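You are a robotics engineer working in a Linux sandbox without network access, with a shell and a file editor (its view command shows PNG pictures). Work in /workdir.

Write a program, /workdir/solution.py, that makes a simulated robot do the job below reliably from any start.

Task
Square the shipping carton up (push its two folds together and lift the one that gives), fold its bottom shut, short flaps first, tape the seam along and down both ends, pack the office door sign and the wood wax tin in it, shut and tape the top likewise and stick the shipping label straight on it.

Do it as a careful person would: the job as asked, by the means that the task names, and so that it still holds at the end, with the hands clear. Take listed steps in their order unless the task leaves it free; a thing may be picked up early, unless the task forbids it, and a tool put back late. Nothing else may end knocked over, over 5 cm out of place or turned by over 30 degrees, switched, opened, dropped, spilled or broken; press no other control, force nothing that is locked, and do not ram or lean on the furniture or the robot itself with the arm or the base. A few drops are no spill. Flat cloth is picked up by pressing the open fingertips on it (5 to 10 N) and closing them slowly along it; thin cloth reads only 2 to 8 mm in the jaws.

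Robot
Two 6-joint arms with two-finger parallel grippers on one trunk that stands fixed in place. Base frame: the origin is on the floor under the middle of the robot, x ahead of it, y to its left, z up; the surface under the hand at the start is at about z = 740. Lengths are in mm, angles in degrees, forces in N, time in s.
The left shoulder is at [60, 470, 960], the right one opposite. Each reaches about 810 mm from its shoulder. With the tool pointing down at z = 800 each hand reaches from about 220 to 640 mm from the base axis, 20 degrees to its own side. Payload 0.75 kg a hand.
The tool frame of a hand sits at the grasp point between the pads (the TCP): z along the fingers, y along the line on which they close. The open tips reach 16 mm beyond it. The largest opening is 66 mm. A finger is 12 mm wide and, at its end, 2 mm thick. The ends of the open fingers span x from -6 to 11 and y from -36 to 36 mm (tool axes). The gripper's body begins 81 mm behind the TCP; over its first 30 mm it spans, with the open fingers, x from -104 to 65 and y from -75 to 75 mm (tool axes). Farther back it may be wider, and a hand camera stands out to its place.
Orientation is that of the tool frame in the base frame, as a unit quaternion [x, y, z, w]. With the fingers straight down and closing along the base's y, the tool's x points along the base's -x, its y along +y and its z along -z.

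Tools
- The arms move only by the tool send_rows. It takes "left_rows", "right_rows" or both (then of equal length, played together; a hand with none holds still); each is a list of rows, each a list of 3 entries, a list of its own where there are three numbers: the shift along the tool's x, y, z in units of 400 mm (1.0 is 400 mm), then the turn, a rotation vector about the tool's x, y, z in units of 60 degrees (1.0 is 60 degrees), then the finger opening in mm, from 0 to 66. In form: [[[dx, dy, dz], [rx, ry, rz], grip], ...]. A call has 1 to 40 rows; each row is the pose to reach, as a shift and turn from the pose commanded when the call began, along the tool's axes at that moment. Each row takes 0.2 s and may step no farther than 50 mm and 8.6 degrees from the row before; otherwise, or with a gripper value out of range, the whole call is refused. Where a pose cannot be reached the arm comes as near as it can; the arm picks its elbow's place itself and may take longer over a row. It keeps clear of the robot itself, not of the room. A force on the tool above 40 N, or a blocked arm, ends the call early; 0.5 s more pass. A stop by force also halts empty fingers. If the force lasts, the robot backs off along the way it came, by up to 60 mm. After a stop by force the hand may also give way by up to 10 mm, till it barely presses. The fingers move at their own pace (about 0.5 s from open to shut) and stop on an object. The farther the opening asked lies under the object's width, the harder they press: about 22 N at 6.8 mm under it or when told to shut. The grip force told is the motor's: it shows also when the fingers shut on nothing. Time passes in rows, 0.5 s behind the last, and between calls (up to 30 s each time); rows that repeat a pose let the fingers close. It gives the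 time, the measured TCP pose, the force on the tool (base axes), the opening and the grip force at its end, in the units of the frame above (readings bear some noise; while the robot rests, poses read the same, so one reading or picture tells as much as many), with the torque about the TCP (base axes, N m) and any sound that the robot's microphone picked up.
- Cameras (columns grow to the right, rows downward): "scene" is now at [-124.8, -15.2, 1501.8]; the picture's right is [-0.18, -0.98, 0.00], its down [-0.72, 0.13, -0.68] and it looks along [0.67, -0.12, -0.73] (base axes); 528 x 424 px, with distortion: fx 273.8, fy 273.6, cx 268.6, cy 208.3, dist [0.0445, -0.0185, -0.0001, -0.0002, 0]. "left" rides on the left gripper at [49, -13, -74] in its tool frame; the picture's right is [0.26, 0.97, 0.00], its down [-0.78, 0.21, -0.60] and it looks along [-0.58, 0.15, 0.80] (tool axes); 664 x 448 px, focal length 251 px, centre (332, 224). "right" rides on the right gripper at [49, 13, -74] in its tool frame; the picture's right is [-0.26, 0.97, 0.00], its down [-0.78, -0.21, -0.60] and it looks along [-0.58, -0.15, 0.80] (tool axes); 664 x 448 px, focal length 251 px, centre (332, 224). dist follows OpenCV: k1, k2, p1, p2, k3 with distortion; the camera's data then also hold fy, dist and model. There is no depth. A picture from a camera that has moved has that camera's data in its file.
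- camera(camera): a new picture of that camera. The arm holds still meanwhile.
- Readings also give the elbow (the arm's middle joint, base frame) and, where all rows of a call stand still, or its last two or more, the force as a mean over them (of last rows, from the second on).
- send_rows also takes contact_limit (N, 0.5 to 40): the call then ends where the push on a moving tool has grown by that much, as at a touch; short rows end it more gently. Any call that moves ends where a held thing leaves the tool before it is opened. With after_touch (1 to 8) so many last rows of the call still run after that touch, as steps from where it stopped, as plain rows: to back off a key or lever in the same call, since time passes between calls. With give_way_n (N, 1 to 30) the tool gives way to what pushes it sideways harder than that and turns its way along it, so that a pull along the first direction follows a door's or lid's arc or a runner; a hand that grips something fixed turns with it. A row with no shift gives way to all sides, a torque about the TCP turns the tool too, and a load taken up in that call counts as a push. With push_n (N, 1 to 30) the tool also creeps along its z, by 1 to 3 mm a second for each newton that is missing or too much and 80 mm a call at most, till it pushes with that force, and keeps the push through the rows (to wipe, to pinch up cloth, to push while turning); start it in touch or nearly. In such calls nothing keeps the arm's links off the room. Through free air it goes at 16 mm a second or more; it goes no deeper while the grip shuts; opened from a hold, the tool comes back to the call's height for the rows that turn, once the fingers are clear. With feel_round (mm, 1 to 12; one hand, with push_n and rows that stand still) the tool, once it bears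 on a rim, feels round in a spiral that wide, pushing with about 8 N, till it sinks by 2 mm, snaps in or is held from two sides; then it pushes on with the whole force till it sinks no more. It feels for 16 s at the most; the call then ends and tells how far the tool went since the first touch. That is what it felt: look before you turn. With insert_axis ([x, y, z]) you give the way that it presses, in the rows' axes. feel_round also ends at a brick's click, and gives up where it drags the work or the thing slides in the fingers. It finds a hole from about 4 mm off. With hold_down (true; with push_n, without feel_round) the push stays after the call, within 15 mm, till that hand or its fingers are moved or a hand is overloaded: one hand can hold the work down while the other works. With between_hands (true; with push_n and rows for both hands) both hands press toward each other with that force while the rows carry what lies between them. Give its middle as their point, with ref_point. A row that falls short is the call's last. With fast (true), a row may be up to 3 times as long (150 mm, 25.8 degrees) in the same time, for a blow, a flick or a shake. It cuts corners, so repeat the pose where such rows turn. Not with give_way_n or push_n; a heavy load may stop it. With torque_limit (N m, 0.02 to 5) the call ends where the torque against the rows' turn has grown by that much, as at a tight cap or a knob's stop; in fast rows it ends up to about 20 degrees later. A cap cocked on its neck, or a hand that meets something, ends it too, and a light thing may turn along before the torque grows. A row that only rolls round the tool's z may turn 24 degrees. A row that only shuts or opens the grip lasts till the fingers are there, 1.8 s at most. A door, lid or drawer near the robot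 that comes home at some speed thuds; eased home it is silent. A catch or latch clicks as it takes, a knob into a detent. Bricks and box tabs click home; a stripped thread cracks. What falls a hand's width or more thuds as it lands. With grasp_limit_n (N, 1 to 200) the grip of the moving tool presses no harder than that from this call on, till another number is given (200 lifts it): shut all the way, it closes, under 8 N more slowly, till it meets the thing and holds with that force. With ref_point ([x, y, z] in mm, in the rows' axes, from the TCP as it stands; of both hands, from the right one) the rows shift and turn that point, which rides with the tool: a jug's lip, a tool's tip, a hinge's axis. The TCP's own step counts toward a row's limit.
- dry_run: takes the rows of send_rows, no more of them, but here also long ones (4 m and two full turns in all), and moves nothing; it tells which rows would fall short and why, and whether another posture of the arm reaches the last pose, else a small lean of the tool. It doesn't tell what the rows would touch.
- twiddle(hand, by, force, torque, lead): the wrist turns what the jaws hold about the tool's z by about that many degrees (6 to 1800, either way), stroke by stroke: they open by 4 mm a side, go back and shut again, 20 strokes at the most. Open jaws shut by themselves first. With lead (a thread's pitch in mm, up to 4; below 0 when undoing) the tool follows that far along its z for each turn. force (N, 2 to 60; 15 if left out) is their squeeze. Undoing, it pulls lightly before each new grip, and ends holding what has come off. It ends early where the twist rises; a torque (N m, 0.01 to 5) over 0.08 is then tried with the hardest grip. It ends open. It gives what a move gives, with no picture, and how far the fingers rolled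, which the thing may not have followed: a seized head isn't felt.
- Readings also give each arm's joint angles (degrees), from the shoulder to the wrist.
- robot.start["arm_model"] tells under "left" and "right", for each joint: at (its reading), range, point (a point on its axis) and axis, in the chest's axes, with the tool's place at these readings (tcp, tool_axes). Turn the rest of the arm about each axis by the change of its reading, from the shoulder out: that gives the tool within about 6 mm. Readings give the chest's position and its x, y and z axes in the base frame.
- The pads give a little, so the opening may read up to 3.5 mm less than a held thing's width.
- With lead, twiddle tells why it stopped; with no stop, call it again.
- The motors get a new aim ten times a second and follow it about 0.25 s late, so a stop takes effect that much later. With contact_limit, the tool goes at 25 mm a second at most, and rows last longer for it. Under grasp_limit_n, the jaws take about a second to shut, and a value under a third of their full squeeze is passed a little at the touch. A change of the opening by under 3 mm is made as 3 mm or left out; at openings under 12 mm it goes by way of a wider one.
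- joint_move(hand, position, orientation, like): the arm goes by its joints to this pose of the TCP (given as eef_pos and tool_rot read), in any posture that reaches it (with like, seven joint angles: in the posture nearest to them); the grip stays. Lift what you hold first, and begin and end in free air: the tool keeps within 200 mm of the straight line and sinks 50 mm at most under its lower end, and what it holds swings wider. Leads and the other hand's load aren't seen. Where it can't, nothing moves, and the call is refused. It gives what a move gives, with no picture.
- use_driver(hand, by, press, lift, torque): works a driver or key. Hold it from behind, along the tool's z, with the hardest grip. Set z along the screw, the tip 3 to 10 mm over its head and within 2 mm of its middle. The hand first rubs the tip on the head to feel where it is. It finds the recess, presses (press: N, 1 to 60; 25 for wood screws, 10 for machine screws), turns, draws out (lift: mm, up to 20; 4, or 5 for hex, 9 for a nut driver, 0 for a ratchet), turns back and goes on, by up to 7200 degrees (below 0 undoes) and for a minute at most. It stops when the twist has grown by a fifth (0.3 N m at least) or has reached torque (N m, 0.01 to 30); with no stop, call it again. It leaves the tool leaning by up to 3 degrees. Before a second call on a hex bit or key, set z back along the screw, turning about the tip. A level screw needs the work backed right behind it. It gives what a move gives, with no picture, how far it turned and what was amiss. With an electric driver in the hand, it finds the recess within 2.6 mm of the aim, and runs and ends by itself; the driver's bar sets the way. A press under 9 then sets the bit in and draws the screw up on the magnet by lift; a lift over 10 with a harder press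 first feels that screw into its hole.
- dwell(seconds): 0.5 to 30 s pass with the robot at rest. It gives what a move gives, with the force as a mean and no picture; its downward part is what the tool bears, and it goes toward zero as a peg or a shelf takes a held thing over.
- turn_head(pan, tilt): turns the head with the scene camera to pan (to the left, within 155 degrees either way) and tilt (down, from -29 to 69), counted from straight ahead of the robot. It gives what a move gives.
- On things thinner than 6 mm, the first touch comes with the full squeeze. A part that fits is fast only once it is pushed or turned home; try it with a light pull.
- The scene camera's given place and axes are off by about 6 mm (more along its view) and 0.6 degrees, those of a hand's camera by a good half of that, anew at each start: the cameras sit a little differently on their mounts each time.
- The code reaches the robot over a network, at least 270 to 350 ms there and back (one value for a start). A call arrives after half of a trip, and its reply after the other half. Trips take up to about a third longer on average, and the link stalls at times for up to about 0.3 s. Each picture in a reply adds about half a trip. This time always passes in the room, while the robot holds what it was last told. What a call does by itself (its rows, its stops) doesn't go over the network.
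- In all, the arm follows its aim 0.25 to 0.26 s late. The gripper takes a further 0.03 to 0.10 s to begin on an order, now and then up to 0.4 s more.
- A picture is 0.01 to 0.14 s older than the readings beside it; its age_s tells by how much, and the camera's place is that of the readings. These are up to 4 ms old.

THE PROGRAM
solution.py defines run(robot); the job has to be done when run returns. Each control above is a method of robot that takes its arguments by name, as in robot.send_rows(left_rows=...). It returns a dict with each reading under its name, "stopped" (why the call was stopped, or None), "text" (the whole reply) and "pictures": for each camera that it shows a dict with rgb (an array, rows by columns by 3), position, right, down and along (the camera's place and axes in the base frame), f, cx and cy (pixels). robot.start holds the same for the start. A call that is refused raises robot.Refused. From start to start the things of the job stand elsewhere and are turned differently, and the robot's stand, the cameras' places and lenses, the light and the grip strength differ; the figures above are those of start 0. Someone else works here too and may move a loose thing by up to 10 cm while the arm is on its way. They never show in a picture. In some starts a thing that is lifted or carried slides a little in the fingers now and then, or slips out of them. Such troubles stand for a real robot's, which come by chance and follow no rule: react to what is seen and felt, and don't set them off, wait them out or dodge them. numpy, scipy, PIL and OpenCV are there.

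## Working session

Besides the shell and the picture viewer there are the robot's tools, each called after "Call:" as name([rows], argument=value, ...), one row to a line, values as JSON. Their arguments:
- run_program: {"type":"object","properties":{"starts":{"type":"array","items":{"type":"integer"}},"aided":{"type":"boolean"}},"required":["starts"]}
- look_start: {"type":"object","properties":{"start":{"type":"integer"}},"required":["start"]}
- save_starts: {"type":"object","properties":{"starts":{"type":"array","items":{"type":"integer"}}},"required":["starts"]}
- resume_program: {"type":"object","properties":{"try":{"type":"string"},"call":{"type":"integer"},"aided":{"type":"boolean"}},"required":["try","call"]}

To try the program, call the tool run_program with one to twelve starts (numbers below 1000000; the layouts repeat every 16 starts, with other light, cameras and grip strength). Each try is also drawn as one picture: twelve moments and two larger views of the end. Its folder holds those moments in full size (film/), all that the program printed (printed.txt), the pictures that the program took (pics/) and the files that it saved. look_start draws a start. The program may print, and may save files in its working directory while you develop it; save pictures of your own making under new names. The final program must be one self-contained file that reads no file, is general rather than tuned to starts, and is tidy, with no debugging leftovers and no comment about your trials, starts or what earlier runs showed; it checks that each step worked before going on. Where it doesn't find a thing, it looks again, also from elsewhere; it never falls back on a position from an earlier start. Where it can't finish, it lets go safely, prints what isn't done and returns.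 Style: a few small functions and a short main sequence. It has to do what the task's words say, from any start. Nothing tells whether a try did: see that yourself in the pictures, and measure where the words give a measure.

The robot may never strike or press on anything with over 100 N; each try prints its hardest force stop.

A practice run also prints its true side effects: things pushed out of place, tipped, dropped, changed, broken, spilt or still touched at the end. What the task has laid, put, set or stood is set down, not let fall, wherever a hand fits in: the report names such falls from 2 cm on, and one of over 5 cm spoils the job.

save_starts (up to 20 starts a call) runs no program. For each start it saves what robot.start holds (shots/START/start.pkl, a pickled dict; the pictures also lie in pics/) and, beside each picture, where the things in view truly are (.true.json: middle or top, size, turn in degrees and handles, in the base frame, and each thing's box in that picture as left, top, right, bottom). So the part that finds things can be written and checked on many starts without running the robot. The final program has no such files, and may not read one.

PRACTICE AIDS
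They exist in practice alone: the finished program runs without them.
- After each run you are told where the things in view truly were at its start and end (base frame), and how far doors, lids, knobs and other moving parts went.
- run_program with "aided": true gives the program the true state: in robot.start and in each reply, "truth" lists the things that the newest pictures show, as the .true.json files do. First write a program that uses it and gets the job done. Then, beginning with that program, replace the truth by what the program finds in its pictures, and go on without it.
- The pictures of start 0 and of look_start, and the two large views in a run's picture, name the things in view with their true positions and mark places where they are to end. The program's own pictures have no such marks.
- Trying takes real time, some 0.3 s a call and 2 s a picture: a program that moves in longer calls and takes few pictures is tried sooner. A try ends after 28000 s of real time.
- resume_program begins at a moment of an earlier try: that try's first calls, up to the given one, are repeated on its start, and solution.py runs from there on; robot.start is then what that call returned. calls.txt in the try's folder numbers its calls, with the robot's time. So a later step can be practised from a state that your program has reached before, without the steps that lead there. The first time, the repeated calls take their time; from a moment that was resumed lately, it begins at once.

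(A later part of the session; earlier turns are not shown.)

```bash
cd /workdir; sed -n 1,330p dev/job.py
```

```text
# ---------------------------------------------------------------- the sign and the tin

def grasp_place(bench, thing, place):
    """The thing's place, turned the way the left hand best takes it."""
    away = heading(place.o - SHOULDER['left'])
    if thing is bench.sign:
        return Pose(*place.o[:2], away + wrap(place.yaw - away, 180))
    return max((Pose(*place.o[:2], away + turn) for turn in range(-75, 76, 15)), key=lambda p: min(grasp_ease(p), 10) / 2
               + min(p.gap(bench.obstacles(thing), -15, 15, -45, 45), 15) - abs(p.yaw - away) / 30)


def pick_up(bot, bench, thing):
    def grasp(place, back, z):
        place = grasp_place(bench, thing, place)
        return reaching('left', place(-back, 0, z), grasp_axes(place), 66, 0)

    place = thing.place = grasp_place(bench, thing, bench.close_in(thing, lambda place: grasp(place, 35, 125)))
    thing.axes = rot(Z, -place.yaw) @ grasp(place, 0, 21)[1]
    bot.move(left=thing.carried(place, 34))
    bot.settle('left')
    bot.move(left=thing.carried(place, 0), step=10)
    thing.take(bot)
    bot.move(left=thing.carried(place, 60), step=15)


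def set_down(bot, thing, place):
    bot.move(left=thing.carried(place, 24), step=20)
    bot.settle('left', tolerance=3, tries=1)
    bot.move(left=thing.carried(place, -3), step=6)
    thing.let_go(bot, 66)
    thing.place = place
    bot.move(left=thing.carried(place, 105))


def make_room(bot, bench):
    """Moves the sign and the tin aside, out of the room that the work on the carton takes."""
    for thing in sorted((bench.sign, bench.tin), key=lambda thing: -bench.find(thing).o[1]):
        if thing.outline()[:, 1].min() < 245:
            spot = bench.free_spot(thing)
            pick_up(bot, bench, thing)
            way = np.linspace(thing.place.o, spot.o, 12)
            height = 60 if bench.label.place.gap(way, *bench.label.bounds) > 90 else 120
            bot.move(left=[thing.carried(thing.place, height), thing.carried(spot, height)], step=25)
            set_down(bot, thing, spot)
            check(bench.find(thing).near(spot, 30, 91), 'the %s is not where it was put' % thing.name)


def pack(bot, bench, thing, side):
    """Sets a thing down in the carton, on that side of its middle line."""
    box = bench.carton((upright, SPREAD))
    bench.find(thing)
    pick_up(bot, bench, thing)

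    def at(v, z, tilt):
        return box(3, v * side, z), rot(box.u, tilt * side) @ rot(Z, box.yaw) @ thing.axes

    bot.move(left=thing.carried(thing.place, 225))
    bench.hover(left=at(0, 140, 0))
    bot.move(left=at(0, 20, 0))
    bot.settle('left', tolerance=3, tries=2)
    bot.move(left=[at(14, -15, 8), at(31, -45, 16), at(31, -77, 16)], step=7, turn=3)
    check(box.local(bot.left.pose[0])[2] < -58, 'the %s does not go down into the carton' % thing.name)
    thing.let_go(bot, thing.width + 9)
    bot.move(left=[at(24, -35, 16), at(0, 20, 0), at(0, 140, 0)], step=12, turn=4)
    thing.place = None
    bot.view('left')


# ---------------------------------------------------------------- opening the carton

def opening_axes(flat):
    return {hand: rot(flat.v, 33 * MIRROR[hand]) @ frame(-Z, -flat.u) for hand in HANDS}


def opening_room(flat, things, edge):
    """The least clearance that opening the carton has where it lies."""
    axes = opening_axes(flat)
    reach = [spare_reach(h, flat(u, -25, z) - TIP * axes[h][:, 2], axes[h])
             for h, u, z in (('left', -128, 0), ('right', 284, 0), ('right', -20, 75))]
    return min(flat.gap(things, -215, 260, -127, 127), flat.gap(things, -260, -128, -90, 80),
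               flat.gap(things, 260, 410, -100, 0), min(flat(-215, -127)[0], flat(260, -127)[0]) - PLATE + 15,
               min(flat(-140, -35)[0], flat(290, -35)[0]) - edge - 5, *reach)


def opening_place(flat, things, edge):
    """A place near the flat carton's own with room to open it."""
    def merit(place):
        sweep = flat.toward(place, .5).gap(things, -110, 260, -127, 127)
        return min(opening_room(place, things, edge), 35) + min(sweep, 0) - norm(place(75) - flat(75)) / 40 \
            - abs(place.yaw - flat.yaw) / 8

    return max((Pose(x, y, yaw) for x in range(310, int(edge) + 140, 10) for y in range(-260, 30, 10)
                for yaw in range(-105, -69, 5)), key=merit)


def drag(bot, bench, goal):
    """Slides the flat carton under the open fingertips."""
    flat = bench.box

    def at(place, z, *push):
        force = -Z * push[0] + unit(goal(75) - flat(75) + Z) * push[1] if push else None
        return reaching('right', place(75, 0, z), frame(-Z, -place.u), 66, force=force)

    bench.hover(right=at(flat, 80))
    bot.move(right=[at(flat, 30), at(flat, 11, 13, 0)], step=10)
    bot.move(right=[at(flat.toward(goal, t), 11, 14, 5) for t in (.1, .4, .7, 1)], step=15, turn=3, hold=2)
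    bot.move(right=[at(goal, 11, 8, 0), at(goal, 80)], step=15)


def touch_table(bot, hand, point, R):
    for _ in range(4):
        bot.push_on(**{hand: reaching(hand, point - Z * 15, R)}, contact_limit=5)
        if bot.arms[hand].tip[2] < TABLE + 9:
            return
    raise Trouble('the %s hand does not get down to the table' % hand)


def square_up(bot, bench):
    """Pushes the folds together, lifts the right one and bends the tube past square, since it springs back."""
    flat, left, right = bench.box, bot.left, bot.right
    u, axes, spots = flat.u, opening_axes(flat), {'left': flat(-128, -25), 'right': flat(284, -25)}
    bench.hover(**{h: reaching(h, spots[h] + Z * 90, axes[h], grip) for h, grip in zip(HANDS, (0, 14))})
    bot.move(**{h: reaching(h, spots[h] + Z * 25, axes[h]) for h in HANDS})
    bot.settle(*HANDS, tolerance=4, tries=1)
    for hand in HANDS:
        touch_table(bot, hand, spots[hand], axes[hand])
    pl, pr = left.aim[0] - Z * 3, right.aim[0] - Z
    bot.push_on(left=[(pl + u * 15,), (pl + u * 32,)], right=[(pr - u * 20,), (pr - u * 58,)], step=5)
    hinge = right.pose[0] - u * 150 - Z * 3

    def arc(angles, lead, radius=150):
        return [(hinge + u * (radius * cos(a) - lead) + Z * radius * sin(a),) for a in angles]

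    bot.push_on(right=(right.aim[0] + Z * 28,), step=3)
    bot.push_on(right=arc([15], 25) + arc([20], 20) + arc([25], 16), step=6)
    bot.push_on(left=reaching('left', pl + u * 22 + axes['left'][:, 2] * TIP + Z * 3, rot(flat.v, -12) @ axes['left']),
                right=arc((35, 45, 55, 65), 14), step=8)
    bot.push_on(right=arc((75, 82, 89), 8, 148), step=6)
    bot.push_on(right=(None,), hold=6, push_n=12, insert_axis=list(right.sent[1].T @ -Z))
    p = left.aim[0]
    bot.push_on(left=[(p - u * 20 + Z * 6,), (p - u * 70 + Z * 60,), (p - u * 200 + Z * 220,)], step=12)
    bot.push_on(right=arc(range(93, 130, 3), 8, 147), step=8, hold=8)
    bot.push_on(right=arc(range(120, 69, -5), 4, 149) + arc([68], 0, 165) + arc([70], 0, 240), step=10)


def stand_up(bot, bench):
    """Pinches the upper long flap at the near end and lets the carton hang from it, that end up."""
    shift, rise = 75 * cos(bench.state[0]), 75 * sin(bench.state[0])
    tube, goal = Pose(*bench.box(shift)[:2], bench.box.yaw), bench.site

    def path(flip, spin):
        def at(t, up=0, back=0, grip=0):
            axes = rot(Z, tube.yaw + spin * t) @ rot(X, -90 * min(1, t / .65))
            centre = tube.toward(goal, t)(0, 0, np.interp(t, (0, .2, .55, .8, 1), (rise + 2, 150, 172, 150, 140)))
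            p = centre + axes @ (V(shift, -50, rise) + rot(X, -np.interp(t, (0, .1), (8, 15))) @ V(0, -66, 0))
            z = axes @ rot(X, -np.interp(t, (0, .2), (25, 15))) @ Y
            return p + Z * up - z * back, frame(z, np.cross(axes[:, 0], z) * flip), grip

        return [at(0, 70, 70, 60), at(0, -4, 50, 60), at(0, -4, 0, 60), at(0, 4)] + [at(t / 15) for t in range(1, 16)]

    turn = wrap(goal.yaw - tube.yaw, 180)
    ways = [path(flip, spin) for flip in (1, -1) for spin in (turn, turn - 180, turn + 180)]
    hand, way = max(((h, way) for h in HANDS for way in ways), key=lambda option: ease(*option))
    arm = bot.arms[hand]
    bench.hover(**{hand: way[0]})
    bot.move(**{hand: way[1]})
    bot.settle(hand, tolerance=3, tries=2)
    bot.move(**{hand: way[2]}, step=12)
    bot.move(**{hand: way[3]}, hold=3)
    check(arm.width > 1.5, 'the flap was missed')
    bot.move(**{hand: way[4:]}, step=20, turn=5)
    p, R = arm.aim
    plumb = rot(np.cross(R[:, 2], -Z), 12) @ R
    bot.move(**{hand: (p - Z * (14 - arm.miss()[2]) + (R - plumb)[:, 2] * 66, plumb)}, step=4, turn=2)
    bot.grip(**{hand: 40})
    bot.move(**{hand: (arm.aim[0] + Z * 70,)})


def erect(bot, bench):
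    """Opens the flat carton and stands it on its top flaps."""
    for _ in range(8):
        flat = bench.carton(*LYING, *ERECT)
        if bench.shape is inverted:
            return
        if bench.state[0] > 30:
            stand_up(bot, bench)
            continue
        things = bench.obstacles()
        goal, room = opening_place(flat, things, bench.edge), opening_room(flat, things, bench.edge)
        if room < min(15, opening_room(goal, things, bench.edge) - 14):
            drag(bot, bench, goal)
        else:
            square_up(bot, bench)
    raise Trouble('the carton does not stand up')


# ---------------------------------------------------------------- moving the carton

def carry(bot, bench, goal, bends=()):
    """Takes the open carton to the goal by its short flaps, and there shears it through these angles."""
    box, shear, goal = bench.box, bench.state[0], goal.at(bench.box.o[2])

    def at(hand, flip, place, angle, z, grip=0):
        wall = bearing(place.yaw + angle) * MIRROR[hand]
        return reaching(hand, place(111 * MIRROR[hand], 0, z) - wall * 45, frame(-Z, np.cross(wall, Z) * flip), grip, 0)

    lifted = [(box.toward(goal, t), shear + (90 - shear) * t, 60) for t in (0, .25, .5, .75, 1)]
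    lifted += [(goal, angle, 57) for angle in bends]
    flips = {h: max((1, -1), key=lambda flip: ease(h, [at(h, flip, *s) for s in lifted])) for h in HANDS}

    def both(*station):
        return {h: at(h, flips[h], *station) for h in HANDS}

    bench.hover(**both(box, shear, 120, 56))
    bot.move(**both(box, shear, 46, 56))
    bot.settle(*HANDS, tolerance=4, tries=1)
    bot.grip(left=0, right=0, hold=3)
    check(min(bot.left.width, bot.right.width) > 1.5, 'a short flap was missed')
    bot.move(**together(*[both(*station) for station in lifted]), step=10, turn=4)
    bot.move(**both(goal, 90, 42), step=5)
    bot.grip(left=40, right=40)
    bot.move(**both(goal, 90, 125, 40))


def set_on_site(bot, bench, *states):
    """Brings the open carton to where its flaps are folded, and bends it square there."""
    for _ in range(4):
        box = bench.carton(*states, yaw=bench.site.yaw - 25)
        square = bench.state[0] > 80
        if square and box.near(bench.site, 22, 9):
            return
        carry(bot, bench, bench.site, () if square else [*range(100, 161, 10), *[160] * 12, *range(150, 89, -10)])
    raise Trouble('the carton does not stand square in its place')


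def clamp(place, roll, lean, gap, squeeze=0):
    """Both hands' poses with the open fingertips at the carton's end walls, rolled about its length."""
    poses = {}
    for hand in HANDS:
        out, y = place.u * MIRROR[hand], rot(place.u, roll) @ place.v * MIRROR[hand]
        z, tip = -out * cos(lean) - Z * sin(lean), place.o + out * (114 + gap)
        R = frame(z - y * (y @ z), y)
        poses[hand] = *loaded(hand, tip - TIP * R[:, 2], R, (-out * squeeze, tip)), 66
    return poses


def swivel(bot, bench, goal):
    """Slides and turns the shut carton on the table between the fingertips."""
    start = bench.box.raised(-40)
    goal = goal.at(start.o[2])
    bench.hover(**clamp(start.raised(100), 180, 70, 35))
    bot.move(**clamp(start, 180, 56, 24))
    bot.settle(*HANDS, tolerance=4, tries=2)
    bot.move(**together(*[clamp(start.toward(goal, t / 6), 180, 56, 4) for t in range(7)]), step=10, turn=3)
    bot.move(**together(clamp(goal, 180, 56, 30), clamp(goal.raised(100), 180, 56, 70)), step=15)


def roll_over(bot, bench, goal):
    """Takes the carton between both hands and sets it on its taped bottom. The tips only hold square to a wall."""
    start, high, goal = bench.box.raised(-70), goal.at(TABLE + 175), goal.at(TABLE + 70)
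    bench.hover(**clamp(start.raised(90), -25, 20, 60))
    bot.move(**clamp(start.raised(8), -25, 7, 20))
    bot.settle(*HANDS, tolerance=3, tries=2)
    bot.move(**together(clamp(start, -25, 7, 0), clamp(start, -25, 7, 0, 11)), step=6, hold=1)
    bot.move(**together(clamp(start.raised(40), -25, 7, 0, 11), clamp(high, -25, 7, 0, 11)), step=15, turn=4)
    bot.move(**together(*[clamp(high, roll, 7, 0, 11) for roll in range(-15, 156, 10)]), turn=5)
    bot.move(**clamp(goal.raised(25), 155, 7, 0, 11), step=15)
    bot.move(**clamp(goal.raised(-14), 155, 7, 0, 11), step=4)
    bot.move(**together(clamp(goal, 155, 7, 0), clamp(goal.raised(8), 155, 7, 25)), step=8)
    bot.move(**clamp(goal.raised(180), 155, 30, 70))


def turn_over(bot, bench):
    x = max(320, bench.edge + 70)
    goal = Pose(x, max(.7 * x - 275, bench.gun.outline()[:, 1].max() + 320), -90, TOPS[inverted])
    for _ in range(6):
        box = bench.carton((inverted, SHUT), (upright, OPEN))
        if bench.shape is upright:
            return
        if box.near(goal, 30, 10):
            roll_over(bot, bench, goal)
        else:
            swivel(bot, bench, goal)
            bench.box = goal
    raise Trouble('the carton does not turn over')


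# ---------------------------------------------------------------- the flaps

def leaning(box, hand, lean):
    """Tool axes that lean back along the carton toward the hand's side, closing across it, camera up."""
    return frame(-Z * cos(lean) - box.u * MIRROR[hand] * sin(lean), box.v * MIRROR[hand])


def on_long_flaps(box, angle, side, radius=58, push=0):
    """Both hands' shut fingertips on the outside (side 1) or inside (-1) of the long flaps, folded in by that angle."""
    v, z = 75 - radius * sin(angle) + 6 * side * cos(angle), radius * cos(angle) + 5 * side * sin(angle)
    lean, apart = np.interp(v, (20, 35, 65), (42, 35, 25)) + max(z - 55, 0) / 4, np.interp(v, (20, 35, 65), (12, 0, -10))
    inward, down = box.v * cos(min(angle, 90)), -Z * sin(min(angle, 90))
    return {h: reaching(h, box(apart * MIRROR[h], -v * MIRROR[h], z - 4), leaning(box, h, lean), 0,
                        force=(inward * MIRROR[h] + down) * push * side) for h in HANDS}


def spread_flaps(bot, bench):
    """Bends the long flaps outward, so that a hand fits in between."""
    box = bench.carton((upright, OPEN), (upright, SPREAD))
    bench.hover(**on_long_flaps(box, 8, -1, 140))
    bot.move(**on_long_flaps(box, 18, -1, 55))
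    bot.settle(*HANDS, tolerance=4, tries=1)
    bot.move(**together(*[on_long_flaps(box, a, -1, 52, 4) for a in (-5, -20, -30, -45, -55, -70)]), step=8, hold=6)
    bot.move(**together(*[on_long_flaps(box, a, -1, r) for a, r in ((-30, 60), (0, 80), (0, 170))]), step=15)


def fold_short_flaps(bot, bench):
    """Holds both short flaps far past level for a while, so that they spring back no higher than level."""
    box = bench.box

    def at(u, z, lean=0, push=0):
        return {h: reaching(h, box(u * MIRROR[h], 0, z - 8), leaning(box, h, lean), 0, force=box.u * MIRROR[h] * push)
                for h in HANDS}

    arc = [(112 - 53 * sin(a) + 7 * cos(a), 53 * cos(a) + 4 * sin(a), 12 - a / 6) for a in (0, 30, 45, 60, 75)]
    bench.hover(**at(146, 130, 12))
    bot.move(**at(146, 55, 12))
    bot.settle(*HANDS, tolerance=4, tries=1)
    bot.move(**together(*[at(*p) for p in arc + [(74, -10), (76, -30), (83, -43, -3, 4)]]), step=8)
    bot.call('dwell', seconds=9)
    bot.move(**together(at(78, -30), at(80, 60), at(100, 140, 12)), step=20)
```

```bash
cd /workdir; sed -n 331,800p dev/job.py; cat dev/dbg.py dev/mk.py
```

```text
def shut_long_flaps(bot, bench):
    """Folds both long flaps down and leaves the left hand pressing on both, astride the seam."""
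    box = bench.box
    bench.hover(**on_long_flaps(box, -20, 1, 135))
    bot.move(**together(on_long_flaps(box, -35, 1, 105), on_long_flaps(box, -46, 1, 70)))
    bot.settle(*HANDS, tolerance=4, tries=1)
    folding = (-20, 2), (0, 4), (20, 6), (40, 6), (60, 6), (80, 4), (102, 0)
    bot.move(**together(*[on_long_flaps(box, a, 1, push=push) for a, push in folding]), step=7, hold=2)
    R = leaning(box, 'left', 38)
    bot.move(left=[reaching('left', box(-42, 20, 6), R), reaching('left', box(-55, 0, 6), R, 44)], step=6, hold=1)
    bot.settle('left', tolerance=3, tries=2)
    bot.move(left=reaching('left', box(-55, 0, -3), R, force=-Z * 14), step=6)
    bot.move(right=reaching('right', box(90, -30, 120), leaning(box, 'right', 38)))
    bot.rest('right')


# ---------------------------------------------------------------- the tape gun

ROLLER = V(141.5, -50.5, 0)


def gun_grip(x):
    """The tool's axes and point in the gun's frame, from the gun's pitch, three shifts, twist and roll in the jaws."""
    return turn_by((x[5], 0, x[4])).T @ rot(Y, -x[0]) @ frame(-Z, -Y), V(x[1], x[3] - 17, x[2])


def gun_pose(origin, axes, grip):
    """The tool's pose that puts the held gun's frame there."""
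    R, p = gun_grip(grip)
    return origin + axes @ p, axes @ R


def sight_grip(bot, bench):
    """Sees how the gun lies in the jaws, since it droops and may slide."""
    p, R = bot.right.pose

    def held(parts):
        return lambda x: [p + (part - gun_grip(x)[1]) @ gun_grip(x)[0] @ R.T for part in parts]

    grip, _ = bot.view('right').fit('red', held(GUN_RED), bench.grip, (12, 8, 8, 1.5, 5, 2), (60, 40, 25, 12, 6, 3))
    bench.grip, count = bot.view('scene').fit('gun', held(GUN_BODY), grip, (3, 3, 3, 3, 2, 2), (5, 3, 2, 2))
    check(count > 20, 'the tape gun is not to be seen in the hand')


def take_gun(bot, bench):
    def at(place, z):
        return *gun_pose(place(0, 0, 29 + z), rot(Z, place.yaw), (33, -43.4, -6, 0, 0, 0)), 60

    gun = bench.gun
    bench.find(gun, bot.view('scene'))
    place = bench.close_in(gun, lambda place: at(place, 110))
    bot.move(right=at(place, 38))
    bot.settle('right')
    bot.move(right=at(place, 0), step=10)
    gun.take(bot)
    gun.home, bench.grip = gun.home or place, V(40, -43.4, -2, 0, 0, 0)
    bot.move(right=[at(place, 60)[:2], at(place, 280)[:2]], step=15)


def return_gun(bot, bench):
    def at(z):
        return gun_pose(bench.gun.home(0, 0, 29 + z), rot(Z, bench.gun.home.yaw), bench.grip)

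    bot.fly(right=at(280))
    bot.move(right=at(90), step=20)
    sight_grip(bot, bench)
    bot.move(right=at(30), step=10)
    bot.settle('right', tolerance=4, tries=2)
    bot.move(right=at(-4), step=5, hold=1)
    bench.gun.let_go(bot, 60)
    bench.gun.place = bench.gun.home
    bot.move(right=(bot.right.aim[0] + Z * 130,))


class Taper:
    """Leads the gun's roller along the carton's seam."""

    def __init__(self, bot, bench):
        self.bot, self.bench, self.bias = bot, bench, np.zeros(3)

    def pose(self, u, z, slope, along=0, up=0):
        """The tool's pose with the roller at (u, z), pushing with (along, up), and the gun rising at that slope."""
        box = self.bench.box
        x, y = box.u * cos(slope) - Z * sin(slope), box.u * sin(slope) + Z * cos(slope)
        axes, roller = np.column_stack([x, y, np.cross(x, y)]), box(u, 0, z)
        p, R = gun_pose(roller - axes @ ROLLER, axes, self.bench.grip)
        p, R = loaded('right', p, R, (box.u * along + Z * up, roller), (Z * 5, p + (roller - p) * .42))
        return p + box(*self.bias) - box.o, R

    def roller(self):
        (p, R), (axes, point) = self.bot.right.pose, gun_grip(self.bench.grip)
        return self.bench.box.local(p + R @ axes.T @ (ROLLER - point))

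    def go(self, u, z, *how, fix=(0, .7, 0), step=6, turn=3, hold=0):
        """Moves on, and takes that share of the roller's miss out of the later moves."""
        self.bot.push_on(right=self.pose(u, z, *how), step=step, turn=turn, hold=hold)
        check(self.bench.gun.still_held(self.bot), 'the tape gun has slipped from the hand')
        self.bias -= (self.roller() - V(u, 0, z)) * V(*fix)
        return self.roller()


def hold_aside(bot, box):
    """Moves the left hand off the seam, to hold the carton down by the far flap."""
    R, p = frame(-Z + bearing(box.yaw - 65), -bearing(box.yaw + 25)), bot.left.pose[0]
    bot.move(left=[(p + Z * 40,), (p + Z * 60 - box.u * 40 + box.v * 100,)], step=20)
    bot.fly(left=reaching('left', box(0, 62, 50), R, 0))
    bot.move(left=reaching('left', box(0, 54, 14), R))
    bot.settle('left', tolerance=3, tries=1)
    bot.move(left=reaching('left', box(0, 54, -3), R, force=-Z * 14), step=6)


def lay_tape(bot, bench, push=7):
    """Rolls the tape up the far end wall, along the seam and down the near end wall, where it is cut."""
    gun = Taper(bot, bench)
    bot.fly(right=gun.pose(200, 60, 100))
    sight_grip(bot, bench)
    gun.go(155, -38, 135, fix=(.5, .8, .8), step=20, turn=6)
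    gun.go(122, -38, 135, -push, fix=(0, .7, .5), hold=1)
    wall = gun.go(122, -4, 130, -push)[0]
    for z in range(14, 60, 8):
        if gun.go(120, z, 118, -push)[0] < wall - 8:
            break
    gun.bias[2] *= .5
    gun.go(104, 12, 100, 0, -push)
    gun.go(40, 12, 80, 0, -push)
    hold_aside(bot, bench.box)
    gun.go(-40, 12, 70, 0, -push)
    top = gun.go(-100, 12, 55, 0, -push)[2]
    for u in range(-118, -165, -8):
        if gun.go(u, 12, 42, 0, -push)[2] < top - 9:
            break
    gun.go(-122, -2, 30, push)
    gun.go(-122, -55, 28, push)
    bot.move(right=[gun.pose(*s) for s in ((-150, -55, 28), (-175, -45, 40), (-170, 10, 55), (-120, 70, 70))], step=15)
    bot.move(left=(bot.left.pose[0] + Z * 90,))


def seal(bot, bench, shape):
    """Folds the carton's upper end shut, short flaps first, and tapes it."""
    states = [(shape, state) for state in (OPEN, SPREAD, FOLDED, AJAR, SHUT)]
    bench.carton(*states)
    if bench.state[1] < 25:
        fold_short_flaps(bot, bench)
        bench.carton((shape, FOLDED))
    shut_long_flaps(bot, bench)
    bench.carton((shape, SHUT), clear=False)
    take_gun(bot, bench)
    lay_tape(bot, bench)
    return_gun(bot, bench)
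    bench.carton(*states)
    check(min(bench.state[1], bench.state[3]) > 70, 'the tape does not hold the flaps')
    look(bot,'right',bench.box(270,0,90),bench.box(110,0,-40))


# ---------------------------------------------------------------- the label

def label_grasp(label, style, back=0, up=0, pitch=20):
    """The left hand's pose at a label's near end: the fingers nearly level, askew by the style's angle, either way up."""
    askew, flip = style
    way = bearing(label.yaw + askew)
    return reaching('left', label(-43, -.47 * askew, up) - way * back, rot(label.v, pitch) @ frame(way, Z * flip))[:2]


def take_label(bot, bench, spot):
    label = bench.find(bench.label).raised(75)

    def merit(style):
        poses = [label_grasp(place, style, *how) for place in (label, spot) for how in ((45, 90), (40, 0), (0, 0))]
        return min(ease('left', poses), 12) - abs(style[0]) / 10

    style = max(((askew, flip) for askew in range(-45, 46, 15) for flip in (-1, 1)), key=merit)
    P_(style, merit(style))
    bot.fly(left=(*label_grasp(label, style, 45, 90), 30))
    bot.move(left=label_grasp(label, style, 40))
    bot.settle('left')
    bot.view('left')
    bot.move(left=label_grasp(label, style), step=8)
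    bot.settle('left', tries=2)
    bot.grip(left=0, hold=3)
    bench.label.held = True
    bot.move(left=[label_grasp(label, style, back, up) for back, up in ((0, 15), (5, 40), (30, 90), (30, 150))], step=6)
    bot.view('left'); bot.view('scene')
    return style


def stick_label(bot, bench):
    """Lays the label's far end on the carton, presses it on, lets go of the near end and presses that on too."""
    box = bench.carton((upright, SHUT))
    spot = Pose(*box(-8, 32)[:2], box.yaw, box.o[2])
    style = take_label(bot, bench, spot)

    def held(up, pitch, back=0):
        sag = 100 - np.sqrt(100 ** 2 - min(up, 60) ** 2)
        return label_grasp(Pose(*spot(sag)[:2], spot.yaw, spot.o[2]), style, back, up, pitch)

    def tap(u):
        R = leaning(box, 'right', 10)
        bot.move(right=reaching('right', spot(u, 0, 22), R))
        bot.move(right=reaching('right', spot(u), R, force=-Z * 7), step=6, hold=1)
        bot.move(right=reaching('right', spot(u, 0, 22), R), step=10)

    bench.hover(left=held(130, 15))
    bot.move(left=held(75, 15))
    bot.settle('left')
    bot.view('scene'); bot.view('left')
    bot.move(left=[held(45, 15), held(25, 20), held(5, 26)], step=6)
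    bot.view('scene'); bot.view('left')
    bot.fly(right=reaching('right', spot(45, 0, 80), leaning(box, 'right', 10), 0))
    for u in (45, 15, -15):
        tap(u)
    bot.grip(left=12)
    bench.label.held = False
    bot.move(left=[held(8, 26, 30), held(70, 26, 80)], step=8)
    tap(-45)
    bot.move(right=(bot.right.aim[0] + Z * 80,))
    bench.carton((upright, SHUT))


# ---------------------------------------------------------------- the job

def back_off(bot, bench, hand):
    """Lets go of the carton, and takes the hand up and out of the work."""
    arm = bot.arms[hand]
    if not any(thing.hand == hand and thing.still_held(bot) for thing in bench.things):
        bot.push_on(**{hand: (None, None, max(arm.grip, 30))}, hold=2)
    p, R = arm.aim
    p = p - R[:, 2] * 30
    bot.push_on(**{hand: [(p + Z * 10,), reaching(hand, V(*p[:2], max(p[2], 1030)), R, ahead=0)]}, step=15)


def withdraw(bot, bench):
    """Gets both hands clear, and sets down what they hold."""
    try:
        for hand in HANDS:
            back_off(bot, bench, hand)
        if bench.gun.held:
            return_gun(bot, bench)
        for thing in bench.sign, bench.tin:
            if thing.held:
                bot.fly(left=thing.carried(thing.place, 260))
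                set_down(bot, thing, thing.place)
        bot.rest()
    except Trouble as trouble:
        print('On the way out:', trouble)


def persist(bot, bench, step, *args):
    """Tries a step a few times, each time from a fresh look. True if it worked."""
    for _ in range(4):
        try:
            step(bot, bench, *args)
            return True
        except Trouble as trouble:
            print('Trouble:', trouble)
            withdraw(bot, bench)
    return False


def plan(bench):
    return [('calibrate the arms and cameras', calibrate),
            ('find the things', survey),
            ('make room', make_room),
            ('open the carton', erect),
            ('square it up', set_on_site, *ERECT),
            ('shut and tape the bottom', seal, inverted),
            ('turn the carton over', turn_over),
            ('spread its top flaps', spread_flaps),
            ('pack the door sign', pack, bench.sign, 1),
            ('pack the wax tin', pack, bench.tin, -1),
            ('bring the carton back', set_on_site, (upright, SPREAD)),
            ('shut and tape the top', seal, upright),
            ('stick the label on', stick_label)]


def run(robot):
    bot = Bot(robot)
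    bench = Bench(bot)
    steps = plan(bench)
    while steps and persist(bot, bench, *steps[0][1:]):
        steps.pop(0)
    print('Not done: ' + ', '.join(step[0] for step in steps) if steps else 'Done.')


# ---------------------------------------------------------------- DEV ONLY
import pickle as _pk, base64 as _b64, traceback as _tb, json as _js
np.set_printoptions(precision=1, suppress=True, linewidth=190)
class _D: n=0; log={}; out=open('log.txt','w'); pics=[]; truth=None; t=0; known={}; step=0
def P_(*a): print(*a,file=_D.out,flush=True)
def T(name):
    for x in _D.truth or []:
        if x['name']==name: return x
def I_(v): return '['+' '.join('%d'%round(float(x)) for x in v)+']'
def tstate():
    o=[]
    for x in _D.truth or []:
        n=x['name']
        if n.startswith('shipping carton'):
            n=''.join(w[0] for w in n.split()[2:]) if 'back' not in n else 'B'+''.join(w[0] for w in n.split()[3:])
            if 'now' in x:
                if abs(x['now'])>1 and n not in('Bw','rw') and not(n.endswith('bf') and _D.step>6 and x['now']>86): o.append('%s=%.0f'%(n,x['now']))
            elif n=='': o.append('C%s y%.0f t%s'%(I_(x['centre']),x['yaw'],x.get('tilt')))
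    return ' '.join(sorted(o))
_call=Bot.call
def call(self,name,**a):
    r=_call(self,name,**a); _D.n+=1; _D.t=r.get('clock',_D.t)
    if r.get('truth'):
        _D.truth=r['truth']
        for x in r['truth']:
            if x['name'] in ('office door sign','wood wax tin','red tape gun','label feeder','leaflet','shipping label'):
                old=_D.known.get(x['name'])
                if old is not None and norm(V(*x['centre'])-old)>8 and not any(a.grip<1 for a in self.arms.values()) and (x['name'] in('label feeder','leaflet') or x['centre'][2]<775): P_('   MOVED',x['name'],I_(old),I_(x['centre']),x.get('tilt'))
                _D.known[x['name']]=V(*x['centre'])
    if name=='camera':
        _D.pics.append((_D.n,a['camera'],{k:v for k,v in r['pictures'][a['camera']].items() if k!='rgb'},{h:dict(x.__dict__) for h,x in self.arms.items()},_D.truth,dict(errors=self.errors,gains=self.gains.get(a['camera']),bench=_bs(_D.bench),step=_D.step)))
        cv2.imwrite('p%03d_%s.png'%(_D.n,a['camera']),r['pictures'][a['camera']]['rgb'][:,:,::-1])
        if _D.step: P_('#%d pic %s'%(_D.n,a['camera']))
    ex=[l for l in r['text'].split('\n') if not l.startswith(('left_','right_','chest','head','clock','left joints','right joints','taken','stops so','stopped'))]
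    if ex: P_('   !',' | '.join(ex)[:200])
    return r
Bot.call=call
_play=Bot.play
def play(self,dense,options):
    st=_play(self,dense,options)
    s='#%d %.0fs %s'%(_D.n,_D.t,next((f.name for f in _tb.extract_stack()[::-1] if f.name not in('play','push_on','move','fly','hover','rest','grip','settle','go','take','let_go')),''))
    for h in dense:
        a=self.arms[h]; m=-a.miss()
        s+=' %s%s e%s F%s w%.0f'%(h[0].upper(),I_(a.pose[0]),I_(m[:3]),I_(a.force),a.width)
    if _D.step: P_(s,('STOP '+st[11:70]) if st else '',tstate())
    return st
Bot.play=play
def _pv(p): return None if p is None else (*p.values,p.o[2])
def _vp(v): return None if v is None else Pose(*v)
def _bs(b): return dict(edge=b.edge,site=_pv(b.site),box=_pv(b.box),shape=b.shape and b.shape.__name__,state=b.state,grip=b.grip,things=[(_pv(t.place),_pv(t.home),t.held) for t in b.things])
def _restore(b,s):
    b.edge,b.site,b.box,b.shape,b.state,b.grip=s['edge'],_vp(s['site']),_vp(s['box']),s['shape'] and globals()[s['shape']],s['state'],s['grip']
    for t,(p,h,held) in zip(b.things,s['things']): t.place,t.home,t.held=_vp(p),_vp(h),held
def _mark(bot,bench):
    _D.log[_D.n]=_pk.dumps(({h:a.__dict__ for h,a in bot.arms.items()},bot.errors,bot.gains,_bs(bench),_D.n,_D.step))
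    _pk.dump(_D.log,open('states.pkl','wb')); _pk.dump(_D.pics,open('pics.pkl','wb'))
def tbox():
    c=T('shipping carton inside'); a,b=T('shipping carton'),T('shipping carton back wall')
    if a and b and a.get('tilt',0)>60: return (V(*a['centre'])+V(*b['centre']))[:2]/2,a['yaw']
    if a and a.get('tilt',0)<30 and c: return (V(*c['top'])+bearing(c['yaw']+90)*45)[:2],c['yaw']
_sc=Bench.sight_carton
def sight_carton(self,view,states,guess,reach,turns):
    ms=[search(view,'card',shape,np.r_[guess,state],reach,turns)[0] for shape,state in states] if len(states)>1 else []
    m,shape,x=r=_sc(self,view,states,guess,reach,turns); t=tbox()
    P_('   CARTON %s %.2f'%(shape.__name__,m),I_(x),I_(np.array(ms)*100),'err '+I_([*(x[:2]-t[0]),wrap(x[2]-t[1],180)]) if t else '',tstate())
    return r
Bench.sight_carton=sight_carton
_TN={'door sign':'office door sign','wax tin':'wood wax tin','tape gun':'red tape gun','label':'shipping label'}
_sight=Thing.sight
def sight(self,view,guess,reach,turns):
    p=_sight(self,view,guess,reach,turns); t=T(_TN[self.name]); m=search(view,self.colour,self.shape,guess,reach,turns if len(self.turns)>1 else [0])[0]
    P_('   SIGHT',self.name,view.name,'%.2f'%m,p and I_(p.values),'err '+str(V(*(p.o[:2]-t['centre'][:2]),wrap(p.yaw-t['yaw']-90*(self.name=='label'),180)*(self.name!='wax tin'))) if p and t else t and t['centre'])
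    return p
Thing.sight=sight
_sg=sight_grip
def sight_grip(bot,bench):
    try: _sg(bot,bench)
    finally:
        g=T('red tape gun'); e=''
        if g:
            (p,R),(A,pt)=bot.right.pose,gun_grip(bench.grip); e=R.T@(p-R@A.T@pt-V(*g['centre']))
        P_('   GRIP',bench.grip,e)
_go=Taper.go
def go(self,*a,**k):
    r=_go(self,*a,**k); t=tbox(); P_('   roller',a[:2],I_(r),'box moved '+I_([*self.bench.box.local(V(*t[0],0))[:2],wrap(t[1]-self.bench.box.yaw,180)]) if t else ''); return r
Taper.go=go
CAMP={'left':V(49,-13,-74),'right':V(49,13,-74)}
def camaxes(h):
    s=1 if h=='left' else -1
    a=unit(V(-.58,.15*s,.8)); r=unit(V(.26*s,.97,0)); r=unit(r-a*(r@a)); return np.column_stack([r,np.cross(a,r),a])
def dview(h,eye,target,up):
    a=unit(target-eye); r=unit(np.cross(a,up)); R=np.column_stack([r,np.cross(a,r),a])@camaxes(h).T
    return eye-R@CAMP[h],R
def look(b,h,eye,target):
    opts=[]
    for a in range(0,360,30):
        d=unit(target-eye); up=rot(d,a)@unit(np.cross(d,Y+X*.1)); p=dview(h,eye,target,up); opts.append((min(ease(h,[p]),20)+min(p[0][2]-TIP-780,0)+min((p[0]+p[1]@V(-104,0,-95))[2]-800,0)-norm(turn_of(p[1].T@b.arms[h].aim[1]))/30,p))
    e,p=max(opts,key=lambda o:o[0])
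    if e>-3: b.fly(**{h:p}); b.view(h); b.move(**{h:(b.arms[h].aim[0]+Z*80,)})
def run(robot):
    st=robot.start; extra=0
    if 'left_eef_pos' not in st:
        st=robot.dwell(seconds=.5); extra=1; r0=robot
        class W:
            start=st
            def __getattr__(s,k): return getattr(r0,k)
        robot=W()
    bot=Bot(robot); bench=_D.bench=Bench(bot); _D.truth=st.get('truth')
    if globals().get('RESUME'):
        arms,bot.errors,bot.gains,s,_D.n,_D.step=_pk.loads(_b64.b64decode(RESUME)); _D.n+=extra; _restore(bench,s)
        for h in HANDS: bot.arms[h].__dict__.update(arms[h])
    steps=plan(bench); out=[]
    try:
        while _D.step<min(len(steps),globals().get('LAST',99)):
            name,step,*args=steps[_D.step]; _mark(bot,bench); P_('=== %d %s #%d %.0fs'%(_D.step,name,_D.n,_D.t))
            def logged(*a):
                try: step(*a)
                except Trouble as t: P_('*** TROUBLE',t); raise
            if not persist(bot,bench,logged,*args): print('FAILED at',name); P_('*** FAILED'); break
            _D.step+=1
    except Exception:
        P_(_tb.format_exc()); print(_tb.format_exc()[-600:])
    _mark(bot,bench); P_('=== end %d #%d %.0fs'%(_D.step,_D.n,_D.t)); print('step',_D.step,'%.0fs'%_D.t)
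import sys,glob,pickle,base64,os
# mk.py LAST [run call] | mk.py final
a=sys.argv[1:]
open('/workdir/solution.py','w').write('def run(robot): raise SystemExit("build failed")')
parts=[p for p in open('/workdir/dev/parts.txt').read().split()]
src=''.join(open('/workdir/dev/'+p).read() for p in parts+['dbg.py']*(a[0]!='final'))
if a[0]!='final': src+='\nLAST=%s\n'%a[0]
if len(a)>1:
    run=sorted(glob.glob('/workdir/runs/'+a[1]+'*'))[-1]
    src+='\nRESUME=%r\n'%base64.b64encode(pickle.load(open(run+'/states.pkl','rb'))[int(a[2])]).decode()
    print(run)
open('/workdir/solution.py','w').write(src); compile(src,'s','exec')
```

```bash
cd /workdir; ls runs | tail -12; cat dev/s.sh dev/p.sh dev/show.py; sh dev/s.sh 064 '===|TROUBLE|STOP' 150 | head -120
```

```text
063_start12
063_start6
063_start8
063_start9
064_start0
064_start10
064_start13
064_start15
064_start2
064_start3
064_start6
064_start8
# s.sh run [pattern]: summary lines of all starts of a run
for r in /workdir/runs/$1_*; do echo "## $(basename $r)"; grep -E "${2:-^===|TROUBLE|FAILED|STOP|MOVED|Error|CARTON}" $r/log.txt | sed 's/  */ /g' | cut -c1-${3:-170}; done
# p.sh run_start from to: log lines between two call numbers
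r=$(ls -d /workdir/runs/$1* | head -1); awk -v a=$2 -v b=$3 '/^#[0-9]/{n=substr($1,2)+0} n>=a&&n<=b' $r/log.txt | sed 's/  */ /g' | grep -v "${5:-pic }" | cut -c1-${4:-190}
import sys,glob,os,pickle,numpy as np
from PIL import Image, ImageDraw
sys.path.insert(0,'/workdir/dev'); from ov import proj
# show.py [run] [slice|n1,n2] [cols] [scale]
a=sys.argv[1:]
runs=sorted(glob.glob('/workdir/runs/*'))
run=runs[-1] if not a or a[0]=='-' else [r for r in runs if a[0] in os.path.basename(r)][-1]
ps=pickle.load(open(run+'/pics.pkl','rb'))
if len(a)>1 and a[1]!='-':
    ps=eval('ps[%s]'%a[1]) if ':' in a[1] else [p for p in ps if p[0] in [int(x) for x in a[1].split(',')]]
cols=int(a[2]) if len(a)>2 else 3; sc=float(a[3]) if len(a)>3 else 0.7
w,h=int(664*sc),int(448*sc)
W=Image.new('RGB',(w*cols,h*((len(ps)+cols-1)//cols)))
for k,(n,name,c,*_) in enumerate(ps):
    im=Image.open(run+'/p%03d_%s.png'%(n,name)).convert('RGB').point(lambda v:255*(v/255)**.8)
    if name=='scene':
        u,v=proj(c,[[float(os.environ.get('CX',400)),float(os.environ.get('CY',-130)),float(os.environ.get('CZ',880))]])[0]; s=c['f']*float(os.environ.get('ZM',.45))
        im=im.crop((int(u-s),int(v-s*.675),int(u+s),int(v+s*.675)))
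    elif c['down'][2]>0: im=im.rotate(180)
    im=im.resize((w,h),Image.LANCZOS)
    ImageDraw.Draw(im).text((3,3),'%d %s'%(n,name),fill=(255,255,0))
    W.paste(im,((k%cols)*w,(k//cols)*h))
W.save('/tmp/m.png'); print(run,len(ps))
## 064_start0
=== 0 calibrate the arms and cameras #0 0s
=== 1 find the things #45 106s
=== 2 make room #47 110s
=== 3 open the carton #85 170s
#97 199s touch_table L[317 106 753] e[0 3 -1] F[1 -2 1] w0 STOP row 2 (left hand): the force on the tool changed by as much lw=2
#98 201s touch_table R[277 -324 759] e[-4 1 0] F[0 0 4] w13 STOP row 2 (right hand): the force on the tool changed by as muc lw=2
#99 203s square_up L[317 97 754] e[0 0 -1] F[0 -1 -2] w0 R[278 -313 759] e[0 0 0] F[2 1 -2] w13 STOP row 6 (right hand): the force on the tool passed 
#116 255s touch_table L[313 95 754] e[-1 0 3] F[1 -1 2] w0 STOP row 2 (left hand): the force on the tool changed by as much lw=2
#117 257s touch_table R[281 -333 759] e[-2 1 0] F[0 -1 4] w13 STOP row 2 (right hand): the force on the tool changed by as muc lw=2
#118 260s square_up L[316 83 754] e[1 -4 3] F[0 -1 0] w0 R[280 -317 759] e[0 0 -1] F[0 2 1] w14 STOP row 9 (right hand): the force on the tool passed 
#141 326s touch_table L[306 107 754] e[-1 3 0] F[1 -2 2] w0 STOP row 2 (left hand): the force on the tool changed by as much lw=2
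#142 329s touch_table R[298 -326 759] e[-2 -1 0] F[0 -1 3] w13 STOP row 2 (right hand): the force on the tool changed by as muc lw=2
#143 331s square_up L[310 92 754] e[0 -1 0] F[2 -3 -1] w0 R[296 -308 759] e[0 0 -1] F[0 1 2] w14 STOP row 10 (right hand): the force on the tool passe
#160 383s touch_table L[291 96 753] e[-2 1 6] F[1 -1 1] w0 STOP row 2 (left hand): the force on the tool changed by as much lw=2
#161 385s touch_table R[312 -335 758] e[1 -1 0] F[0 0 3] w13 STOP row 2 (right hand): the force on the tool changed by as muc lw=2
#162 388s square_up L[295 82 753] e[1 -5 6] F[-2 5 6] w0 R[314 -312 758] e[0 0 -1] F[-1 -2 2] w12 STOP row 13 (right hand): the force on the tool pass
#186 454s touch_table L[299 101 754] e[-1 1 6] F[0 0 1] w0 STOP row 2 (left hand): the force on the tool changed by as much lw=2
#187 456s touch_table R[335 -331 759] e[-1 -2 0] F[-1 1 4] w14 STOP row 2 (right hand): the force on the tool changed by as muc lw=2
#188 459s square_up L[304 87 754] e[0 -4 6] F[0 1 0] w0 R[335 -308 759] e[0 0 0] F[1 0 0] w14 STOP row 10 (right hand): the force on the tool passed i
*** TROUBLE the carton does not stand up
#215 532s touch_table L[304 98 754] e[-1 1 0] F[1 -2 2] w0 STOP row 2 (left hand): the force on the tool changed by as much lw=2
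#216 534s touch_table R[341 -330 759] e[-2 -1 0] F[1 -1 4] w13 STOP row 2 (right hand): the force on the tool changed by as muc lw=2
#217 537s square_up L[311 83 753] e[0 0 -1] F[-1 3 4] w0 R[341 -308 758] e[0 0 -1] F[0 -3 5] w11 STOP row 13 (right hand): the force on the tool passe
#241 606s touch_table L[293 112 754] e[-3 4 0] F[1 0 2] w0 STOP row 2 (left hand): the force on the tool changed by as much lw=2
#242 609s touch_table R[336 -320 759] e[-4 0 1] F[-1 0 3] w13 STOP row 2 (right hand): the force on the tool changed by as muc lw=2
#243 612s square_up L[300 95 754] e[1 0 0] F[-2 4 5] w0 R[339 -296 758] e[4 2 1] F[0 -2 3] w12 STOP row 13 (right hand): the force on the tool passed 
=== 4 square it up #268 687s
=== end 5 #283 731s
## 064_start10
=== 0 calibrate the arms and cameras #0 0s
=== 1 find the things #44 106s
=== 2 make room #46 109s
=== 3 open the carton #84 173s
*** TROUBLE the carton does not stand up
#171 388s touch_table L[344 67 752] e[-2 2 3] F[0 -1 2] w0 STOP row 2 (left hand): the force on the tool changed by as much lw=2
#172 390s touch_table R[341 -365 760] e[-3 0 3] F[0 0 3] w13 STOP row 2 (right hand): the force on the tool changed by as muc lw=2
#173 393s square_up L[348 50 752] e[1 -4 4] F[1 -2 3] w0 R[343 -346 760] e[3 0 3] F[2 2 1] w13 STOP row 9 (right hand): the force on the tool passed i
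#190 444s touch_table L[344 58 752] e[-1 2 4] F[0 -1 2] w0 STOP row 2 (left hand): the force on the tool changed by as much lw=2
#191 446s touch_table R[347 -376 760] e[-3 -2 0] F[0 2 2] w13 STOP row 2 (right hand): the force on the tool changed by as muc lw=2
#192 449s square_up L[352 42 752] e[1 -4 5] F[0 0 -1] w0 R[354 -352 760] e[0 0 -1] F[-4 -7 10] w12 STOP row 13 (right hand): the force on the tool pas
=== 4 square it up #218 525s
=== end 5 #233 570s
## 064_start13
=== 0 calibrate the arms and cameras #0 0s
=== 1 find the things #44 104s
=== 2 make room #46 108s
=== 3 open the carton #84 167s
#97 198s touch_table L[382 28 753] e[-1 1 5] F[2 -2 1] w0 STOP row 2 (left hand): the force on the tool changed by as much C[443 -97 742] y-73 t0 lw=2
#98 200s touch_table R[502 -386 759] e[-1 -1 3] F[0 0 1] w14 STOP row 2 (right hand): the force on the tool changed by as muc C[443 -97 742] y-73 t0 l
=== 4 square it up #124 277s
=== end 5 #139 322s
## 064_start15
=== 0 calibrate the arms and cameras #0 0s
=== 1 find the things #37 78s
=== 2 make room #39 81s
=== 3 open the carton #77 138s
#89 163s drag R[330 -194 770] e[1 0 0] F[0 -1 3] w65 STOP row 5 (right hand): the force on the tool passed its limit C[324 -118 742] y-79 t0 lw=2
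*** TROUBLE stopped in row 5 (right hand): the force on the tool passed its limit at 43 N (the readings are from after the stop); the commanded pose i
#122 234s drag R[324 -191 770] e[0 0 0] F[-1 -1 6] w65 STOP row 6 (right hand): the force on the tool passed its limit C[320 -116 742] y-78 t0 lw=2
*** TROUBLE stopped in row 6 (right hand): the force on the tool passed its limit at 42 N (the readings are from after the stop); the commanded pose i
*** TROUBLE the carton does not stand up
#202 406s touch_table L[271 24 751] e[-2 2 6] F[0 -1 2] w0 STOP row 2 (left hand): the force on the tool changed by as much C[321 -114 742] y-82 t0 lw
#203 408s touch_table R[328 -405 760] e[-4 -2 0] F[0 -1 4] w13 STOP row 2 (right hand): the force on the tool changed by as muc C[321 -114 742] y-82 t
#204 412s square_up L[280 8 751] e[0 -4 6] F[0 4 4] w0 R[332 -382 759] e[0 0 0] F[0 -2 3] w11 STOP row 13 (left hand): the force on the tool passed it
=== 4 square it up #229 484s
=== end 5 #244 527s
## 064_start2
=== 0 calibrate the arms and cameras #0 0s
=== 1 find the things #37 81s
=== 2 make room #39 84s
=== 3 open the carton #79 155s
#92 182s touch_table L[308 -59 754] e[1 -1 9] F[1 0 0] w0 STOP row 2 (left hand): the force on the tool changed by as much C[320 -194 742] y-93 t0 lw=
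#93 184s touch_table R[281 -485 759] e[-2 2 0] F[2 -1 0] w14 STOP row 2 (right hand): the force on the tool changed by as muc C[320 -194 742] y-93 t0 
#94 188s square_up L[312 -73 753] e[0 -9 8] F[-2 5 6] w0 R[292 -467 759] e[1 0 0] F[1 -1 4] w12 STOP row 13 (left hand): the force on the tool passed 
#97 195s square_up L[323 -69 753] e[1 -9 9] F[0 0 2] w0 R[296 -446 828] e[0 1 0] F[-2 -2 1] w14 STOP row 4 (left hand): the force on the tool passed i
*** TROUBLE the flap was missed
*** TROUBLE the flap was missed
*** TROUBLE the flap was missed
*** TROUBLE the flap was missed
=== end 3 #177 394s
## 064_start3
=== 0 calibrate the arms and cameras #0 0s
=== 1 find the things #45 112s
=== 2 make room #47 115s
=== 3 open the carton #85 180s
#98 211s touch_table L[304 22 751] e[-3 0 5] F[1 0 -1] w0 STOP row 2 (left hand): the force on the tool changed by as much C[340 -116 742] y-87 t0 lw=
#99 213s touch_table R[326 -406 759] e[-3 1 -1] F[0 0 4] w14 STOP row 2 (right hand): the force on the tool changed by as muc C[340 -116 742] y-87 t0 
#100 217s square_up L[312 9 751] e[3 -2 5] F[-2 5 8] w0 R[332 -384 760] e[1 0 0] F[0 -1 2] w13 STOP row 13 (left hand): the force on the tool passed i
=== 4 square it up #125 291s
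=== end 5 #140 337s
## 064_start6
=== 0 calibrate the arms and cameras #0 0s
=== 1 find the things #44 112s
=== 2 make room #46 116s
=== 3 open the carton #84 179s
#97 209s touch_table L[382 -40 753] e[-3 2 6] F[-2 1 2] w0 STOP row 2 (left hand): the force on the tool changed by as much C[410 -182 742] y-92 t0 lw
#98 211s touch_table R[363 -471 759] e[-3 0 0] F[0 1 4] w13 STOP row 2 (right hand): the force on the tool changed by as muc C[410 -182 742] y-92 t0 l
*** TROUBLE the carton has been moved
=== 4 square it up #132 310s
=== end 5 #148 356s
## 064_start8
=== 0 calibrate the arms and cameras #0 0s
=== 1 find the things #42 97s
=== 2 make room #44 100s
=== 3 open the carton #82 158s
#101 203s drag R[364 -161 771] e[0 0 -1] F[0 0 4] w66 STOP row 5 (right hand): the force on the tool passed its limit C[364 -79 742] y-86 t0 lw=2
*** TROUBLE stopped in row 5 (right hand): the force on the tool passed its limit at 43 N (the readings are from after the stop); the commanded pose i
#148 311s drag R[364 -160 770] e[0 0 -1] F[1 0 3] w66 STOP row 3 (right hand): the force on the tool passed its limit C[360 -78 742] y-85 t0 lw=2
*** TROUBLE stopped in row 3 (right hand): the force on the tool passed its limit at 42 N (the readings are from after the stop); the commanded pose i
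#202 433s drag R[360 -158 771] e[0 0 0] F[1 0 4] w66 STOP row 5 (right hand): the force on the tool passed its limit C[358 -75 742] y-86 t0 lw=2
*** TROUBLE stopped in row 5 (right hand): the force on the tool passed its limit at 43 N (the readings are from after the stop); the commanded pose i
*** TROUBLE the carton does not stand up
=== end 3 #269 585s
```

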